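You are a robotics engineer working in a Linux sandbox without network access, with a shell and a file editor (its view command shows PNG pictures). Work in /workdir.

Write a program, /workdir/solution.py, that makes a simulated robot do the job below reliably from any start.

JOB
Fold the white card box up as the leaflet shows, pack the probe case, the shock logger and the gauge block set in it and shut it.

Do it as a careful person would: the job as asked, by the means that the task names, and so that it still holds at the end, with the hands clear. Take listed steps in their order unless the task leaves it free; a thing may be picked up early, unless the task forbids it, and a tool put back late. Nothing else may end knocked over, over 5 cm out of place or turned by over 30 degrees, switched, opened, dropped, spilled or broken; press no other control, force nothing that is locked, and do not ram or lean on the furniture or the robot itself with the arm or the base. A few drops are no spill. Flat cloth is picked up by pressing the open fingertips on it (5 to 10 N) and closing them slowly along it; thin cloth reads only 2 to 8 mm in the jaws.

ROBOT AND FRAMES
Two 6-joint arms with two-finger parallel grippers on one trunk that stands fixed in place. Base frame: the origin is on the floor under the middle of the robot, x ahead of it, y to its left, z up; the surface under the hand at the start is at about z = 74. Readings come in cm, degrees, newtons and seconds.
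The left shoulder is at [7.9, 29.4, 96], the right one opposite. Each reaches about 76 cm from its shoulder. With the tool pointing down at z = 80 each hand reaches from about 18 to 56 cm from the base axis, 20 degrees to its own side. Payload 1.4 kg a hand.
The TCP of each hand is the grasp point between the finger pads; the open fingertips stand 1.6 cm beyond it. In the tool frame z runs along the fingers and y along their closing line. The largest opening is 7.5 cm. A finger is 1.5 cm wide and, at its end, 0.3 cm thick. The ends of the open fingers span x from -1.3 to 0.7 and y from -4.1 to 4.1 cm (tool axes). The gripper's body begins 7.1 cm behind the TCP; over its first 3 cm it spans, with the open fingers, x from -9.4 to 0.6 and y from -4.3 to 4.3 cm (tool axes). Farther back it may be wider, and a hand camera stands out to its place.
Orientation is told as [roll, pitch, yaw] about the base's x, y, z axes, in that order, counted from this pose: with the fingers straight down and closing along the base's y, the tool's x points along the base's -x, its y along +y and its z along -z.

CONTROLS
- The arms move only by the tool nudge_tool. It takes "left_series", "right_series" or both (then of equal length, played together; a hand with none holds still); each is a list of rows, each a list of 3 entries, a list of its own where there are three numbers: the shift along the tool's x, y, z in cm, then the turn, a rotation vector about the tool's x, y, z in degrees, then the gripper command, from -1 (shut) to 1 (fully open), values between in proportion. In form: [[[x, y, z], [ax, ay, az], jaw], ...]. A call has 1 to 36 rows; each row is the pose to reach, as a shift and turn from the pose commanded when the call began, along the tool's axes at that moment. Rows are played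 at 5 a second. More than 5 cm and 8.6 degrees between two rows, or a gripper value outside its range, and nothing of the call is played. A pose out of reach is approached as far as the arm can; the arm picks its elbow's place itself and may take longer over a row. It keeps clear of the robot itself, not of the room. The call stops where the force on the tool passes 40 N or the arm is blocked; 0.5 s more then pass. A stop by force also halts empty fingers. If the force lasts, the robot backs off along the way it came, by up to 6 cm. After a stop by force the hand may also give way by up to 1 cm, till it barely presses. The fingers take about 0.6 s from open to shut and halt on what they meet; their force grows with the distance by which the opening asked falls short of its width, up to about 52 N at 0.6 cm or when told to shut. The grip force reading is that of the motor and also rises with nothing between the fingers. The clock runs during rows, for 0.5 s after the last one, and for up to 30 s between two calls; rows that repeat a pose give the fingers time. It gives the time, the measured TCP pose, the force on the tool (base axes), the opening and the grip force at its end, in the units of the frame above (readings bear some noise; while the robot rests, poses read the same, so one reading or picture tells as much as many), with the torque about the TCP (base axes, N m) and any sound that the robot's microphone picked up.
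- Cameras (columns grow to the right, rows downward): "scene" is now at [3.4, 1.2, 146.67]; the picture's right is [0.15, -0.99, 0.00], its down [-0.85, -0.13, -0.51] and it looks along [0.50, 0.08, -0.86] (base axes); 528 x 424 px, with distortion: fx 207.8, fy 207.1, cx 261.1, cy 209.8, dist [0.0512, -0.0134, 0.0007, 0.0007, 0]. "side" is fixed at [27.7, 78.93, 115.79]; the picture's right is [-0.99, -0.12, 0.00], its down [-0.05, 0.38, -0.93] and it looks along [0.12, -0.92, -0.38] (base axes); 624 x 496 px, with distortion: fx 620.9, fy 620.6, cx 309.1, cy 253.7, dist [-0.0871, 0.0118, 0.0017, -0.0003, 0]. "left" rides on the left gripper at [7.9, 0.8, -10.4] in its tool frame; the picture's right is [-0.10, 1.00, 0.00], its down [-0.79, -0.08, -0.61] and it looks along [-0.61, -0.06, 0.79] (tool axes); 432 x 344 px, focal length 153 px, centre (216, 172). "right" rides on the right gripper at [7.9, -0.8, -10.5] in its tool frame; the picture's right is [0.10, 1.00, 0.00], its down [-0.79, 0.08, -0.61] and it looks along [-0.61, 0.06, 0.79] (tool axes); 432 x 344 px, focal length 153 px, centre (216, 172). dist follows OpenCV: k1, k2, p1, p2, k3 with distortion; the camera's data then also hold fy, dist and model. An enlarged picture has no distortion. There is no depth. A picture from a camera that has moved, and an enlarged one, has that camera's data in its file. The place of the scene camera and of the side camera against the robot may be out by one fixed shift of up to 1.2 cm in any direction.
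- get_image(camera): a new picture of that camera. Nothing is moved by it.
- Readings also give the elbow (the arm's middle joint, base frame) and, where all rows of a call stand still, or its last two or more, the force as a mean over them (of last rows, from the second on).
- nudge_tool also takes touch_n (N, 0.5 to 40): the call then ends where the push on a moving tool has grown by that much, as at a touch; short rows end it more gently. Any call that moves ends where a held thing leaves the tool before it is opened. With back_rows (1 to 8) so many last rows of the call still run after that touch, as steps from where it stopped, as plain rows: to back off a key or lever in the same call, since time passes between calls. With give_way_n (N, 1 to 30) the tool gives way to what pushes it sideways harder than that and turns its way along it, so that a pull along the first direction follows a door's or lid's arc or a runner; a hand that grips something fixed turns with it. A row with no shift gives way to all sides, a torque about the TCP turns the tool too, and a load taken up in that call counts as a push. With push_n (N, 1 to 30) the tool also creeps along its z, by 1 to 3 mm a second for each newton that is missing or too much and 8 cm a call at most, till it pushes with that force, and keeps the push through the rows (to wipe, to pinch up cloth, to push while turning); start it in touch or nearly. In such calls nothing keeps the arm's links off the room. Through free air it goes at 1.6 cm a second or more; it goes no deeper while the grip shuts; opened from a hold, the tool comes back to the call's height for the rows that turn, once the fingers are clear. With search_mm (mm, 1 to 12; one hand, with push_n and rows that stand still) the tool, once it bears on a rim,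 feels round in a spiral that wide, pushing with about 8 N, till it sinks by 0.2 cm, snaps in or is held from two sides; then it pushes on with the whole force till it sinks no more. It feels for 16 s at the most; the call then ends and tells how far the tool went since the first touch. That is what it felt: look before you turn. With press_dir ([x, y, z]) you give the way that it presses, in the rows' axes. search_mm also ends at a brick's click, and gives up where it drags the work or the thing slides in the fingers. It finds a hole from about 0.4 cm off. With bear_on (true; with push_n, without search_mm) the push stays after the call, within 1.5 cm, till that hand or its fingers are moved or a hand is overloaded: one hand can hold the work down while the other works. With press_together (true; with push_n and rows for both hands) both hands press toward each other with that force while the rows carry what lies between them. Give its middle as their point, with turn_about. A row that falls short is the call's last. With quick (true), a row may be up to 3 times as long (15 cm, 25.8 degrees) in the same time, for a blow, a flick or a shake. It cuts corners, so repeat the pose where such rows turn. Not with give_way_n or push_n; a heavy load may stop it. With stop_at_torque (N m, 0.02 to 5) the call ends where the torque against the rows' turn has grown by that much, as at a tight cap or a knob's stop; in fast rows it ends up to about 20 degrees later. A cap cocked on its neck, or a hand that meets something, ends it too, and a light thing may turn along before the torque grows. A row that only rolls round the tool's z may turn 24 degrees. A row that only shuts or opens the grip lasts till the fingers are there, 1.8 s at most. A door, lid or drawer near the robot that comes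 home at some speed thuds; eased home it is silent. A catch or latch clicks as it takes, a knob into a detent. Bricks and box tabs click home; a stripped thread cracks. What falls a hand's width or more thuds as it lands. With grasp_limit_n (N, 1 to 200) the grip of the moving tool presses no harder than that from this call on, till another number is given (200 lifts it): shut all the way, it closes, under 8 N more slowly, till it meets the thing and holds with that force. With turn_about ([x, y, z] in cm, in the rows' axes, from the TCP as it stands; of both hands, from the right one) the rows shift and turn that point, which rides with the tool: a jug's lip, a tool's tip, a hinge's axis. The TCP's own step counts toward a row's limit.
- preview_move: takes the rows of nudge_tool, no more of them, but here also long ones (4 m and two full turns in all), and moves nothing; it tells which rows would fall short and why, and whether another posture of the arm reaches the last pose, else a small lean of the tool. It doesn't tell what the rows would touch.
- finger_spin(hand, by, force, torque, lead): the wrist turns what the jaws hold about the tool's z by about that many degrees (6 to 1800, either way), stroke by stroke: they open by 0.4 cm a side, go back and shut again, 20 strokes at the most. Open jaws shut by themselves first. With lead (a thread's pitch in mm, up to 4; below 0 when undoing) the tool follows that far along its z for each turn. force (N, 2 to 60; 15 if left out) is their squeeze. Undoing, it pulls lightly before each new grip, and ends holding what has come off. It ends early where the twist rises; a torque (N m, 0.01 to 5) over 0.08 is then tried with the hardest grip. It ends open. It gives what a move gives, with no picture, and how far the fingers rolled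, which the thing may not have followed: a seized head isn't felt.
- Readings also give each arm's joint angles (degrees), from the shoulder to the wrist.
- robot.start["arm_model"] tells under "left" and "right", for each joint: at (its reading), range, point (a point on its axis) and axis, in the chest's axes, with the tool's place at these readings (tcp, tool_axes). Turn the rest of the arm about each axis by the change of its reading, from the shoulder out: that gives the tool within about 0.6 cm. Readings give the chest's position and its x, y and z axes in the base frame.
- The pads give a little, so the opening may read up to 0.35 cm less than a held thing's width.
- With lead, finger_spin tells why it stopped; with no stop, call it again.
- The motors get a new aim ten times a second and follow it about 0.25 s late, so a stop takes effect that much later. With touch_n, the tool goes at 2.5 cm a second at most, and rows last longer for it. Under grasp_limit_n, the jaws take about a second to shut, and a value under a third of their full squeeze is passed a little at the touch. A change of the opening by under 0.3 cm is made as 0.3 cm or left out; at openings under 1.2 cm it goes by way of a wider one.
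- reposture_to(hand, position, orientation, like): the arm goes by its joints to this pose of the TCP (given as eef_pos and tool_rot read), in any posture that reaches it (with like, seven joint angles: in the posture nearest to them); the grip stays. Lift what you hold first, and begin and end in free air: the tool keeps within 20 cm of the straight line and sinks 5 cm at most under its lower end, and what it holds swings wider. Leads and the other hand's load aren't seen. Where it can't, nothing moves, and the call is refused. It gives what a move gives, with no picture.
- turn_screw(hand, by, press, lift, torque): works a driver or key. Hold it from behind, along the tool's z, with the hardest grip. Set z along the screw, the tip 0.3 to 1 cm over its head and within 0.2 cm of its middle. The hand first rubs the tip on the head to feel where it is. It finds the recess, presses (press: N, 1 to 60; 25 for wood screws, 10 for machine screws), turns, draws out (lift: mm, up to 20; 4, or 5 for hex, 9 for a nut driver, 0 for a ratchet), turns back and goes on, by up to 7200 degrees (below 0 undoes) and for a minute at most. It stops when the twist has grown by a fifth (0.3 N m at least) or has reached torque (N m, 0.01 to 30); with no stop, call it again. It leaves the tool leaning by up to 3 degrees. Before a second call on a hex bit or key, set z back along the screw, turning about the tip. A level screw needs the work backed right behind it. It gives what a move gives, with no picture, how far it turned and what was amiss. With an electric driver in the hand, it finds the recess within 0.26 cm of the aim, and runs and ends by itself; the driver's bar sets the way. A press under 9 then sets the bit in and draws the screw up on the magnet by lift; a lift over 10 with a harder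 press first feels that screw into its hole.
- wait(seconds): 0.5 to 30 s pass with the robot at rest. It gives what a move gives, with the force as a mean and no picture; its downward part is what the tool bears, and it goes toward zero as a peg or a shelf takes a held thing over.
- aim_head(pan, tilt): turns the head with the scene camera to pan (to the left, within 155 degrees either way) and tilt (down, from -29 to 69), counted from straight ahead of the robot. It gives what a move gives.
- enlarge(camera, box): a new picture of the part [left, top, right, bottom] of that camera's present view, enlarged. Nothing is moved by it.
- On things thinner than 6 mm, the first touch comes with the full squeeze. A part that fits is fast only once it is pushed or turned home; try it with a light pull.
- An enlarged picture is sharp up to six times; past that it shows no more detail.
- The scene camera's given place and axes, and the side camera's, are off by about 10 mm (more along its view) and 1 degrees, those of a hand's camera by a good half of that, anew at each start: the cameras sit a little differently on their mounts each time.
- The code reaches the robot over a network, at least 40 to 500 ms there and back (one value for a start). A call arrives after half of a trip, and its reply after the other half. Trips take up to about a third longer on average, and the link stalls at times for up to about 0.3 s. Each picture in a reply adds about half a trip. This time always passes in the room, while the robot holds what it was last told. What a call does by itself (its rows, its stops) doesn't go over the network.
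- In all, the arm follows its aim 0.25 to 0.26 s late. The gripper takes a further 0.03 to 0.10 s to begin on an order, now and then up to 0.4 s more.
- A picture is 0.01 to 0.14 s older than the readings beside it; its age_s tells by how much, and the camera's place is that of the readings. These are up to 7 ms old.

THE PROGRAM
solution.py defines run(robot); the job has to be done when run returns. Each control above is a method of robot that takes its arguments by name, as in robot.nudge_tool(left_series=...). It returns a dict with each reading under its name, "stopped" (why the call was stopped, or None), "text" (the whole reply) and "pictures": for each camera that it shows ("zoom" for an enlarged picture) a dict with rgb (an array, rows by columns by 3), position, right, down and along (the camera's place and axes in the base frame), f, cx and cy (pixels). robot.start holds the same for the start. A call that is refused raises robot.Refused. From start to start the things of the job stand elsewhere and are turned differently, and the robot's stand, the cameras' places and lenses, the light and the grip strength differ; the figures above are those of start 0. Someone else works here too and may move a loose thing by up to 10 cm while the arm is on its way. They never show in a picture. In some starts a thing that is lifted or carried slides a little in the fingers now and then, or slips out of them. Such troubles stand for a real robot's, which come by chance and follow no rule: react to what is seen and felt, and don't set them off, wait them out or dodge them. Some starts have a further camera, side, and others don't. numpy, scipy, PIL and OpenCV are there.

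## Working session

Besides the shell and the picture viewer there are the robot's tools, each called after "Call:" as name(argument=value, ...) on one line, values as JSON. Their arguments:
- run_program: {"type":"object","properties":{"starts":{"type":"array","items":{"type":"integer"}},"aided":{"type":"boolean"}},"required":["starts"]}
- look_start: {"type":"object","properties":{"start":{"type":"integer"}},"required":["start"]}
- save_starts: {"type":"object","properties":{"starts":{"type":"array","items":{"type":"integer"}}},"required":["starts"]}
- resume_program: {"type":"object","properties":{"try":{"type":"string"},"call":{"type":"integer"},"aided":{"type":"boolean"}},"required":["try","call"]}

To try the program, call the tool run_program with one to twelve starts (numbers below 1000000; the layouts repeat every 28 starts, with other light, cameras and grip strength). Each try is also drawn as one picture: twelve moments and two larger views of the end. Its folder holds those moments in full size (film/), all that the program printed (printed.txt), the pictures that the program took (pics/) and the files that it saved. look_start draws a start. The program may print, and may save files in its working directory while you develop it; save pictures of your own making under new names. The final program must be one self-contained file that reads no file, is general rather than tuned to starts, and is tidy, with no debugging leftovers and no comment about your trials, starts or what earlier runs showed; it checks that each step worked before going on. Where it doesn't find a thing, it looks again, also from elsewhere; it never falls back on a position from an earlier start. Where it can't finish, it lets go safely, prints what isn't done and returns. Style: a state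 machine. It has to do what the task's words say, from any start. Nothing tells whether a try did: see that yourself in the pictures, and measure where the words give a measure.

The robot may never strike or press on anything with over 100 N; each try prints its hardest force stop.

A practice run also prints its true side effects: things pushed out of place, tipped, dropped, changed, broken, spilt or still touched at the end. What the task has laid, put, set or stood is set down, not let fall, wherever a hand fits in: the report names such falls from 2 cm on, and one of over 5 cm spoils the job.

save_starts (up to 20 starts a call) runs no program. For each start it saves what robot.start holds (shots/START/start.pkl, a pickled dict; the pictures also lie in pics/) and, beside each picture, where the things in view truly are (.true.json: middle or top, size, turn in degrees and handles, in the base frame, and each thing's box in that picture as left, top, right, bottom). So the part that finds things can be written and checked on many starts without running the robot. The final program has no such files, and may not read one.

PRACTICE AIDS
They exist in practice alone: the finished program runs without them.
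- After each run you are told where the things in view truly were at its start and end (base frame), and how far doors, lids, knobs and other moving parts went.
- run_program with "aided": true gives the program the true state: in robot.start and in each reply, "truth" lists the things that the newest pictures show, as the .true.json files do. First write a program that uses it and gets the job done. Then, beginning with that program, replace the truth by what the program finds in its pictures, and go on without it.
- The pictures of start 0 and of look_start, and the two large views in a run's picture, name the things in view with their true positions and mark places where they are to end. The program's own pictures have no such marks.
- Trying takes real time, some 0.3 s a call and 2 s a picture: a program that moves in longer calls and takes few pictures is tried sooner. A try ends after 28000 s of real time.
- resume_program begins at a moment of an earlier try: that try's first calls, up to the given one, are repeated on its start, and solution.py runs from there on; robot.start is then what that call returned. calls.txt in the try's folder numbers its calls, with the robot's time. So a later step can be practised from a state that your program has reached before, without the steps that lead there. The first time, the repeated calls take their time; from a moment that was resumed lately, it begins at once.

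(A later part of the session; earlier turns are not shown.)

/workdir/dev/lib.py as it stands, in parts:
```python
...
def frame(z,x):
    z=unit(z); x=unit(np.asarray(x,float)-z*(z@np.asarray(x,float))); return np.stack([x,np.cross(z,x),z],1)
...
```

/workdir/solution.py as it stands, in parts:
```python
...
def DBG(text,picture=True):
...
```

```bash
cd /workdir && cat src/h_job.py; cat dev/x.py; cat /tmp/e.py
```

```text
# ---------------------------------------------------------------- the job

FAULTS = (Trouble, ValueError, cv2.error)
# Angle, force and slant of the pushes that overbend a flap, and the seconds for which it is held there.
CRUSH = {"side": (((137, 8, 35), (140, 13, 30), (143, 17, 27), (148, 21, 25)), 7),
         "wing": (((140, 7, 35), (147, 11, 28)), 6)}


class Job:
    """The state machine. Each state does one step, checks it and gives the next state."""

    TRIES = 4

    def __init__(self, robot):
        self.rig = Rig(robot)
        self.holds = {}
        self.packed = []
        self.last_seen = None  # where the box was before the latest trouble
        self.visits = []
        self.failures = 0  # earlier visits to the present state

    def run(self):
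        state = self.find_blank
        while state:
            DBG(state.__name__, False)
            step, visit = state.__name__.replace("_", " "), (state.__name__, len(self.packed))
            self.failures = self.visits.count(visit)
            self.visits.append(visit)
            if self.failures >= self.TRIES:
                break
            try:
                state = state()
            except FAULTS as trouble:
                DBG("TROUBLE %s" % trouble)
                print("Could not %s: %s." % (step, trouble))
                if state != self.find_blank:
                    self.last_seen = self.rig.estimate.mean[Estimate.BOX]
                if not any(self.attempt(self.recover, turn) for turn in (30, 30, 69)):
                    break
        self.attempt(self.withdraw)
        print("Not done: %s, and all steps after it." % step if state else "The box is folded, packed and shut.")

    # -- helpers

    def release(self, *hands):
        for hand in hands:
            if self.holds.pop(hand, None) is not None:
                self.rig.let_go(hand, max(4.5, self.rig.arms[hand].opening))

    def free(self, hand):
        """Give one hand the whole box to itself."""
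        self.release(*HANDS)
        self.rig.park(OTHER[hand])

    def hold(self, hand, pose, force):
        if self.holds.get(hand) != pose.tolist():
            self.free(hand)
            self.holds[hand] = pose.tolist()
            hold(self.rig, hand, pose, force)

    def place_for(self, step, effort=3.0):
        for _ in range(3):
            goal = choose_place(self.rig, step, effort)[0]
            if goal is None:
                return
            self.free("right")
            slide(self.rig, goal, standing_sides(self.rig))

    def survey(self, turn):
        """Find the box (turned by up to so much), the tray and the leaflet from above, then the box from a hand."""
        rig, plan = self.rig, Plan(self.rig.overview())
        near, radius, least = (vec(*BEST_PLACE[:2, 3], 89), 26, 0.4) if self.last_seen is None else (self.last_seen, 13, 0.25)
        shapes = [{**rig.estimate.angles(), **dict(zip(LID, shape))} for shape in ((), *(SHUT + AJAR) * rig.doubts("lid"))]
        score, place, angles = max(((*plan.find(angles, near, radius, turn), angles) for angles in shapes),
                                   key=lambda found: found[0])
        DBG("survey %s %.2f" % (place, score), False)
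        if score < least:
            raise Trouble("the box is not in view")
        plan.chart(planar(place[0], place[1], TABLE, place[2]), angles)
        rig.plan, rig.estimate.mean[Estimate.BOX] = plan, place
        rig.disturb(1.8, 3)
        self.sight("left" if rig.doubts("back") or rig.angle("back") > 5 else "right")
        plan.offset = place[:2] - rig.estimate.mean[:2]

    def sight(self, hand):
        """Look down on the box with one hand, from further spots if need be, and check that hand's camera."""
        rig, arm = self.rig, self.rig.arms[hand]
        ahead = 0 if hand == "right" else 10 if len(self.packed) < len(BERTHS) else 16
        for x, height in ((0, 12), (-3, 16), (3, 10)):
            spot = vec(ahead + x, 0, height)
            azimuth, distance = rig.bearing(hand, spot)
            rig.travel(hand, leaning(spot, azimuth, np.clip(3 * (distance - 40), 0, 45), azimuth), OPEN, spot[2])
            if not arm.calibrated:
                rig.calibrate(hand)
            if arm.calibrated and rig.glance(hand) > 0.55:
                return
        raise Trouble("the box is not where it was")

    def search(self, name):
        """Look for one of the goods with the left hand's camera, over the table and in the box."""
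        rig = self.rig
        spots = [inverse(rig.box()) @ leaning(vec(x, y, TABLE + 16), 160, 15, 160) for x, y in ((38, 18), (50, 18), (28, 18))]
        for pose in spots + [leaning(vec(x, 0, 12), 0, 20, 0) for x in (14, 3)]:
            rig.travel("left", pose, OPEN, 12)
            place = spot_goods(rig, name)
            if place is not None:
                return place
        raise Trouble("the %s is not in view" % name)

    @staticmethod
    def attempt(action, *arguments):
        try:
            action(*arguments)
        except FAULTS as trouble:
            print("Could not %s: %s." % (action.__name__, trouble))
            return False
        return True

    def withdraw(self):
        """Take both hands off the work and out of the way."""
        self.holds = {}
        for hand in HANDS:
            if apply(self.rig.local(hand), TIP)[2] < 8:
                self.rig.let_go(hand, min(OPEN, self.rig.arms[hand].opening + 2))
        self.rig.park(*HANDS)

    def recover(self, turn):
        self.withdraw()
        self.survey(turn)

    def raise_flap(self, name, least):
        """Fold a side or a wing up so that it stays at an angle."""
        flap = Straddle(self.rig, name)
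        flap.fold(50)
        for _ in range(3):
            if flap.angle() >= least:
                return
            flap.overbend(*CRUSH[name[:-1]])
        if flap.angle() < least - 4:
            raise Trouble("the %s springs back" % name)

    def square_sides(self):
        """Pinch each side upright: one that leans outward lets the front wall run past it."""
        for side in ("side+", "side-"):
            self.free("right")
            slide(self.rig, self.rig.estimate.mean[Estimate.BOX], [side])
            if self.rig.angle(side) < 78:
                raise Trouble("the %s leans outward" % side)

    def grip(self):
        if self.holds.get("left") != "front wall":
            self.free("left")
            self.holds["left"] = "front wall"
            grip_front(self.rig)

    def turn_in(self, hand, ear):
        for final in (155, 160, 165):
            fold_ear(self.rig, hand, ear, final)
            if self.rig.angle(ear) >= 84:
                return
        if self.rig.angle(ear) < 80:
            raise Trouble("the %s springs back" % ear)

    # -- states

    def find_blank(self):
        self.survey(69)
        self.free("left")
        self.sight("left")
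        return self.fold_sides

    def fold_sides(self):
        for name in sorted(("side+", "side-"), key=lambda side: choose_place(self.rig, side)[1] + 2 * (side == "side-")):
            if self.rig.angle(name) < 83 or self.rig.doubts(name):
                self.place_for(name)
                self.hold("left", HOLD_SIDES, 14)
                self.raise_flap(name, 83)
        self.release("left")
        return self.fold_front_ears

    def fold_front_ears(self):
        for ear in ("front ear+", "front ear-"):
            if self.rig.angle(ear) < 84:
                self.place_for(ear)
                self.hold("right", HOLD_FRONT, 14)
                self.turn_in("left", ear)
        self.release("right")
        return self.start_inner_wall

    def start_inner_wall(self):
        self.free("right")
        self.place_for("top")
        self.rig.doubt("top")
        Straddle(self.rig, "top").fold(19 + 3 * self.failures, 5.2)
        return self.raise_front_wall

    def raise_front_wall(self):
        if self.rig.doubts("front"):
            watch_front(self.rig, LIFTED)
        if self.rig.angle("front") < 35:
            self.place_for("front")
            self.square_sides()
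            self.hold("right", HOLD_FRONT, 18)
            lift_front(self.rig)
        if self.rig.angle("front") < 10:
            return self.start_inner_wall
        return self.raise_front_wall if self.rig.angle("front") < 35 else self.roll_inner_wall

    def roll_inner_wall(self):
        rig = self.rig
        if rig.clicks < 2:
            if rig.doubts("front"):
                watch_front(rig, LIFTED[:1] + ROLLED)
            if self.failures:
                self.square_sides()
            self.hold("right", HOLD_FRONT, 18)
            locked = (regrip_front if rig.angle("inner") > 90 else roll_front)(rig) and seat_tabs(rig)
            rig.let_go("left", 4.0 if locked else OPEN)
            rig.disturb(0.3, 1)
        if rig.clicks < 2:
            watch_front(rig, ROLLED)
            if rig.angle("inner") <= 90:
                raise Trouble("the inner wall does not stay down")
            self.free("left")
            press_top(rig)
        if rig.clicks < 2:
            raise Trouble("the tabs do not click")
        for name, angle in (("front", 89.5), ("top", 85), ("inner", 94), ("side+", 89), ("side-", 89),
                            ("front ear+", 89.5), ("front ear-", 89.5)):
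            rig.estimate.expect(name, angle, 0.5)
        self.release("right")
        return self.fold_back_ears

    def fold_back_ears(self):
        for ear in ("back ear+", "back ear-"):
            if self.rig.angle(ear) < 84:
                self.place_for(ear)
                self.grip()
                self.turn_in("right", ear)
        self.release("left")
        return self.fold_wings_and_flap

    def fold_wings_and_flap(self):
        for name in ("wing+", "wing-"):
            if self.rig.angle(name) < 85:
                self.place_for(name)
                self.hold("left", HOLD_LID, 16)
                self.raise_flap(name, 85)
        self.place_for("flap")
        self.hold("left", HOLD_LID, 16)
        Straddle(self.rig, "flap").fold(63)
        return self.raise_back_wall

    def raise_back_wall(self):
        rig = self.rig
        if rig.doubts("back"):
            watch_lid(rig, RAISED[::-1] + ((0, 0),))
        if rig.angle("back") < 15:
            self.place_for("lid")
        self.hold("left", HOLD_LID, 16)
        for _ in range(3):
            if lid_swing(rig) < 5:
                lift_lid(rig)
        if lid_swing(rig) < 5:
            raise Trouble("the lid stays flat")
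        raise_back(rig)
        self.free("left")
        watch_lid(rig, RAISED)
        if rig.angle("back") < 30:
            raise Trouble("the back wall stays down")
        return self.pack

    def pack(self):
        rig, name = self.rig, next(name for name in BERTHS if name not in self.packed)
        if self.failures:
            self.place_for("lid", 10)
        self.free("left")
        play = 1.2 + 0.5 * self.failures
        offset = berth_offset(rig, name, play) if self.failures else None
        if offset is None:
            places = {**rig.plan.goods(), **{other: on_table(rig, other) for other in self.packed}}
            obstacles = [top_of(other, place) for other, place in places.items() if other != name]
            obstacles = np.vstack(obstacles + [apply(rig.box(), card_points(rig.estimate.angles()))])
            put(rig, name, pick(rig, name, places[name] if name in places else self.search(name), obstacles))
            offset = berth_offset(rig, name, play)
        if offset is not None and blocks_flap(name, offset):
            reseat(rig, name, offset)
            offset = berth_offset(rig, name, play)
        if offset is None or blocks_flap(name, offset - 0.3 * (1 + self.failures)):
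            raise Trouble("the %s is not in its place" % name)
        self.packed.append(name)
        return self.pack if len(self.packed) < len(BERTHS) else self.shut

    def shut(self):
        rig = self.rig
        if rig.doubts("lid"):
            watch_lid(rig)
        if lid_swing(rig) < 155:
            if self.failures:
                self.place_for("lid", 50)
            lead_flap_in(rig)
        else:
            rig.travel("right", against_lid(rig, 90, 60, 0)[0], 0, 14)
        press_lid(rig, 4 + 2 * self.failures)
        rig.park("right")
        rig.wait(5)
        share = watch_lid(rig)
        DBG("end")
        if share < 0.7 or lid_swing(rig) < 177:
            rig.doubt(*LID)
            raise Trouble("the lid is not seen to be shut")
        return None


def run(robot):
    Job(robot).run()


# ---- experiment helpers
import pickle, base64, zlib
np.set_printoptions(precision=2,suppress=True,linewidth=200)
LOG=open('log.txt','w')
def say(*a): print(*a,file=LOG); LOG.flush()
SHORT={'right side':'side+','left side':'side-','right front ear':'front ear+','left front ear':'front ear-','right back ear':'back ear+','left back ear':'back ear-','front wall':'front','wall top':'top','inner wall':'inner','back wall':'back','lid':'lid','lid flap':'flap','right lid wing':'wing+','left lid wing':'wing-'}
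ABB={'side+':'s+','side-':'s-','front ear+':'fe+','front ear-':'fe-','back ear+':'be+','back ear-':'be-','front':'F','top':'T','inner':'I','back':'B','lid':'L','flap':'fl','wing+':'w+','wing-':'w-'}
class Spy:
    def __init__(s,robot): s.rb=robot; s.start=robot.start; s.Refused=robot.Refused; s.T={}; s.t=0; s.n=0; s.fresh=set(); s.see(robot.start); s.pics={}
    def see(s,r):
        if r.get('truth'): s.fresh=set()
        for t in r.get('truth') or []:
            n=t['name'].replace('white card box ',''); s.T[SHORT.get(n,n)]=t; s.fresh.add(SHORT.get(n,n))
        s.t=r.get('t',s.t)
    def __getattr__(s,n):
        def f(**k):
            r=getattr(s.rb,n)(**k); s.n+=1; s.see(r); s.pics.update(r.get('pictures') or {})
            m=[l for l in r.get('text','').split('\n') if not l.startswith(('t:','left_','right_','chest','head pan','taken','stops so far','left joints allow','right joints allow','truth')) and 'times; it has' not in l and 'as much as was asked' not in l and l.strip()]
            if m and (n!='preview_move' or 'hand would' in m[0] or s.n<0): say('   >> #%d'%s.n,' / '.join(m)[:200])
            return r
        return f
def ang(g,names=None):
    T=g.robot.T; A=g.estimate.angles(); x,y,yaw=g.estimate.mean[:3]
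    if 'white card box' not in T: return 'box %.1f %.1f y%d | '%(x,y,yaw)+' '.join('%s=%d'%(ABB[n],round(A[n])) for n in (names or HINGES) if abs(A[n])>1.5)
    b=T['white card box']
    return 'box %.1f %.1f y%d t%d (%+.1f %+.1f %+d)| '%(*b['centre'][:2],b['yaw']%360-90,b['tilt'],x-b['centre'][0],y-b['centre'][1],round(wrap(yaw-b['yaw']+90)))+' '.join('%s=%d%s%s'%(ABB[n],round(T[n]['now']),'' if n in g.robot.fresh else '?','(%d)'%round(A[n]) if abs(A[n]-T[n]['now'])>3 else '') for n in (names or HINGES) if n in T and (abs(T[n]['now'])>2.5 or abs(A[n])>3))

import copy,time,traceback
CHEAT=False; STOP=None; PICS=True; JOB=[None]; DUMP=open('looks.pkl','wb'); T0=time.time()
def tbox(g):
    b=g.robot.T.get('white card box')
    return planar(*b['centre'][:2],74,b['yaw']-90) if b else g.box()
def hand(g,h):
    a=g.arms[h]; L=inverse(tbox(g))@g.tool(h); return '%s %s %s w%.1f g%.0f F%s'%(h[0],*(np.round(apply(L,vec(0,k*a.opening/2,1.6)),1) for k in (1,-1)),a.opening,a.grip,np.round(a.force@g.box()[:3,:3]).astype(int))
def armstate(g): return {h:{k:copy.deepcopy(v) for k,v in a.__dict__.items() if k!='chain'} for h,a in g.arms.items()}
_picture=Rig.picture
def picture(g,h):
    v=_picture(g,h); E=g.estimate
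    pickle.dump(dict(n=g.robot.n,hand=h,arms=armstate(g),mean=E.mean.copy(),cov=E.cov.copy(),slack=E.slack.copy(),doubtful=set(E.doubtful),unknown=getattr(g,'unk','goods'),T=dict(g.robot.T),fresh=set(g.robot.fresh),
        by=[f.name for f in traceback.extract_stack()[-7:-1] if f.name not in ('glance','look','_look')]),DUMP); DUMP.flush()
    return v
Rig.picture=picture
_glance=Rig.glance
def glance(g,h,unknown=None):
    g.unk=unknown; n=g.robot.n; r=_glance(g,h,unknown); g.unk='goods'; say('%d #%d look %s m%.2f'%(g.robot.t,g.robot.n,h[0],r)+' twice'*(g.robot.n>n+1),ang(g))
    return cheat(g,r)
_tell=Rig.tell
def tell(g,h,names,shapes):
    g.unk=(names,shapes); r=_tell(g,h,names,shapes); g.unk='goods'; say('   told',ang(g)); return cheat(g,r)
Rig.tell=tell
def cheat(g,r):
    if CHEAT:
        for n in HINGES:
            if n in g.robot.fresh and abs(g.angle(n)-g.robot.T[n]['now'])>2: g.estimate.expect(n,g.robot.T[n]['now'],1.0)
    return r
Rig.glance=glance
_sight_goods=sight_goods
def sight_goods(view,camera,name):
    r=_sight_goods(view,camera,name); t=JOB[0].rig.robot.T.get(name)
    if t: say('   goods',name,t['centre'],t['yaw'],t['tilt'],'err',None if r is None else (np.round(r[:2]-t['centre'][:2],1),round((r[2]-t['yaw']+90)%180-90)))
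    return r
class Stop(Exception): pass
def save(job,tag):
    g=job.rig; P=copy.copy(g.plan)
    if P is not None:
        P.view=copy.copy(P.view); P.view.rgb=P.view.rgb.astype(np.uint8); P.view.light=P.view.tone=P.rgb=P.wood=P.pale=None; P.view=P.view.__dict__; P.maps={k:m.astype(np.float16) for k,m in P.maps.items()}; P=P.__dict__
    d=dict(arms=armstate(g),E=g.estimate.__dict__,start=g.robot.start0,n=g.robot.n,T=g.robot.T,plan=P,clicks=g.clicks,job={k:v for k,v in job.__dict__.items() if k!='rig'},state=tag)
    open('ck_%s.b64'%tag,'wb').write(base64.b64encode(zlib.compress(pickle.dumps(d)))); say('== checkpoint',tag,'call',g.robot.n,'t',int(g.robot.t),'real',int(time.time()-T0))
def DBG(text,picture=True):
    job=JOB[0]; g=job.rig
    if not picture and hasattr(Job,text):
        if text not in job.__dict__.setdefault('seen_states',[]): job.seen_states.append(text); save(job,text)
        else: say('== again',text)
        if text==STOP: raise Stop()
        return
    if picture and PICS:
        g.robot.get_image(camera='scene')
        say('%d #%d %s:'%(g.robot.t,g.robot.n,text),*(hand(g,h) for h in HANDS if apply(g.local(h),TIP)[2]<20),ang(g).split('|')[1])
    else: say('%d #%d %s'%(g.robot.t,g.robot.n,text))
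def begin(robot):
    rb=Spy(robot)
    if not CK:
        rb.start0={k:v for k,v in robot.start.items() if k not in('pictures','truth','text')}; rb.start0['pictures']={h:{k:v for k,v in robot.start['pictures'][h].items() if k!='rgb'} for h in HANDS}; JOB[0]=Job(rb); return JOB[0]
    d=pickle.loads(zlib.decompress(base64.b64decode(CK))); rb.start=rb.start0=d['start']; job=JOB[0]=Job(rb); g=job.rig; rb.n=d['n']; rb.T=d['T']; g.clicks=d['clicks']
    for h,a in g.arms.items(): a.__dict__.update(d['arms'][h])
    g.estimate.__dict__.update(d['E']); job.__dict__.update(d['job']); job.seen_states=[]; job.packed=list(job.packed)
    if d['plan']:
        g.plan=Plan.__new__(Plan); g.plan.__dict__.update(d['plan']); v=View.__new__(View); v.__dict__.update(g.plan.view); v.rgb=v.rgb.astype(np.float32); g.plan.view=v
    job.find_blank=getattr(job,d['state']); return job
def run(robot):
    job=begin(robot)
    try: job.run()
    except Stop: pass
    except Exception: say(traceback.format_exc()); print(traceback.format_exc()[-400:])
    say('real',int(time.time()-T0),'t',int(job.rig.robot.t))
CHEAT=False; STOP=None; Job.TRIES=3; PICS=True
```

```bash
cd /workdir && cat > dev/final.sh <<'EOF'
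#!/bin/bash
cd /workdir
cat dev/head.txt src/[a-x]_*.py | grep -v '^\s*DBG(' > solution.py
python3 -m py_compile solution.py && echo compiled
grep -n "DBG" solution.py
python3 -m pyflakes solution.py 2>/dev/null
wc -l solution.py
EOF
chmod +x dev/final.sh
cat > dev/head.txt <<'EOF'
"""Fold the white card box, pack the probe case, the shock logger and the gauge block set in it, and shut it.

The head camera finds the blank and the things round it. The hands' cameras then keep a model of the card
up to date (its place, the angle of each crease, the errors of the arms' joints), and all moves are given
in the box's own frame. The steps are the states of `Job`; each one is checked before the next begins.
"""

EOF
dev/final.sh; python3 - <<'EOF'
import ast,re
src=open('/workdir/solution.py').read()
t=ast.parse(src)
names=[]
for n in ast.walk(t):
    if isinstance(n,(ast.FunctionDef,ast.ClassDef)): names.append(n.name)
    elif isinstance(n,ast.Name) and isinstance(n.ctx,ast.Store): names.append(n.id)
    elif isinstance(n,ast.Attribute) and isinstance(n.ctx,ast.Store): names.append(n.attr)
    elif isinstance(n,ast.alias): names.append(n.asname or n.name)
    elif isinstance(n,ast.arg): names.append(n.arg)
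for n in sorted(set(names)):
    if len(re.findall(r'\b'+re.escape(n)+r'\b',src))<2: print('unused',n)
# local unused
for f in ast.walk(t):
    if isinstance(f,ast.FunctionDef):
        st={n.id for n in ast.walk(f) if isinstance(n,ast.Name) and isinstance(n.ctx,ast.Store)}|{a.arg for a in f.args.args}
        ld={n.id for n in ast.walk(f) if isinstance(n,ast.Name) and isinstance(n.ctx,ast.Load)}
        u=st-ld-{'_','self'}
        if u: print(f.name,u)
print(max(len(l) for l in src.split('\n')), sum(len(l)>120 for l in src.split('\n')))
EOF
```

```text
compiled
2235 solution.py
128 13
```

```bash
cd /workdir && cp solution.py dev/final_097.py
```

```text
(no output)
```

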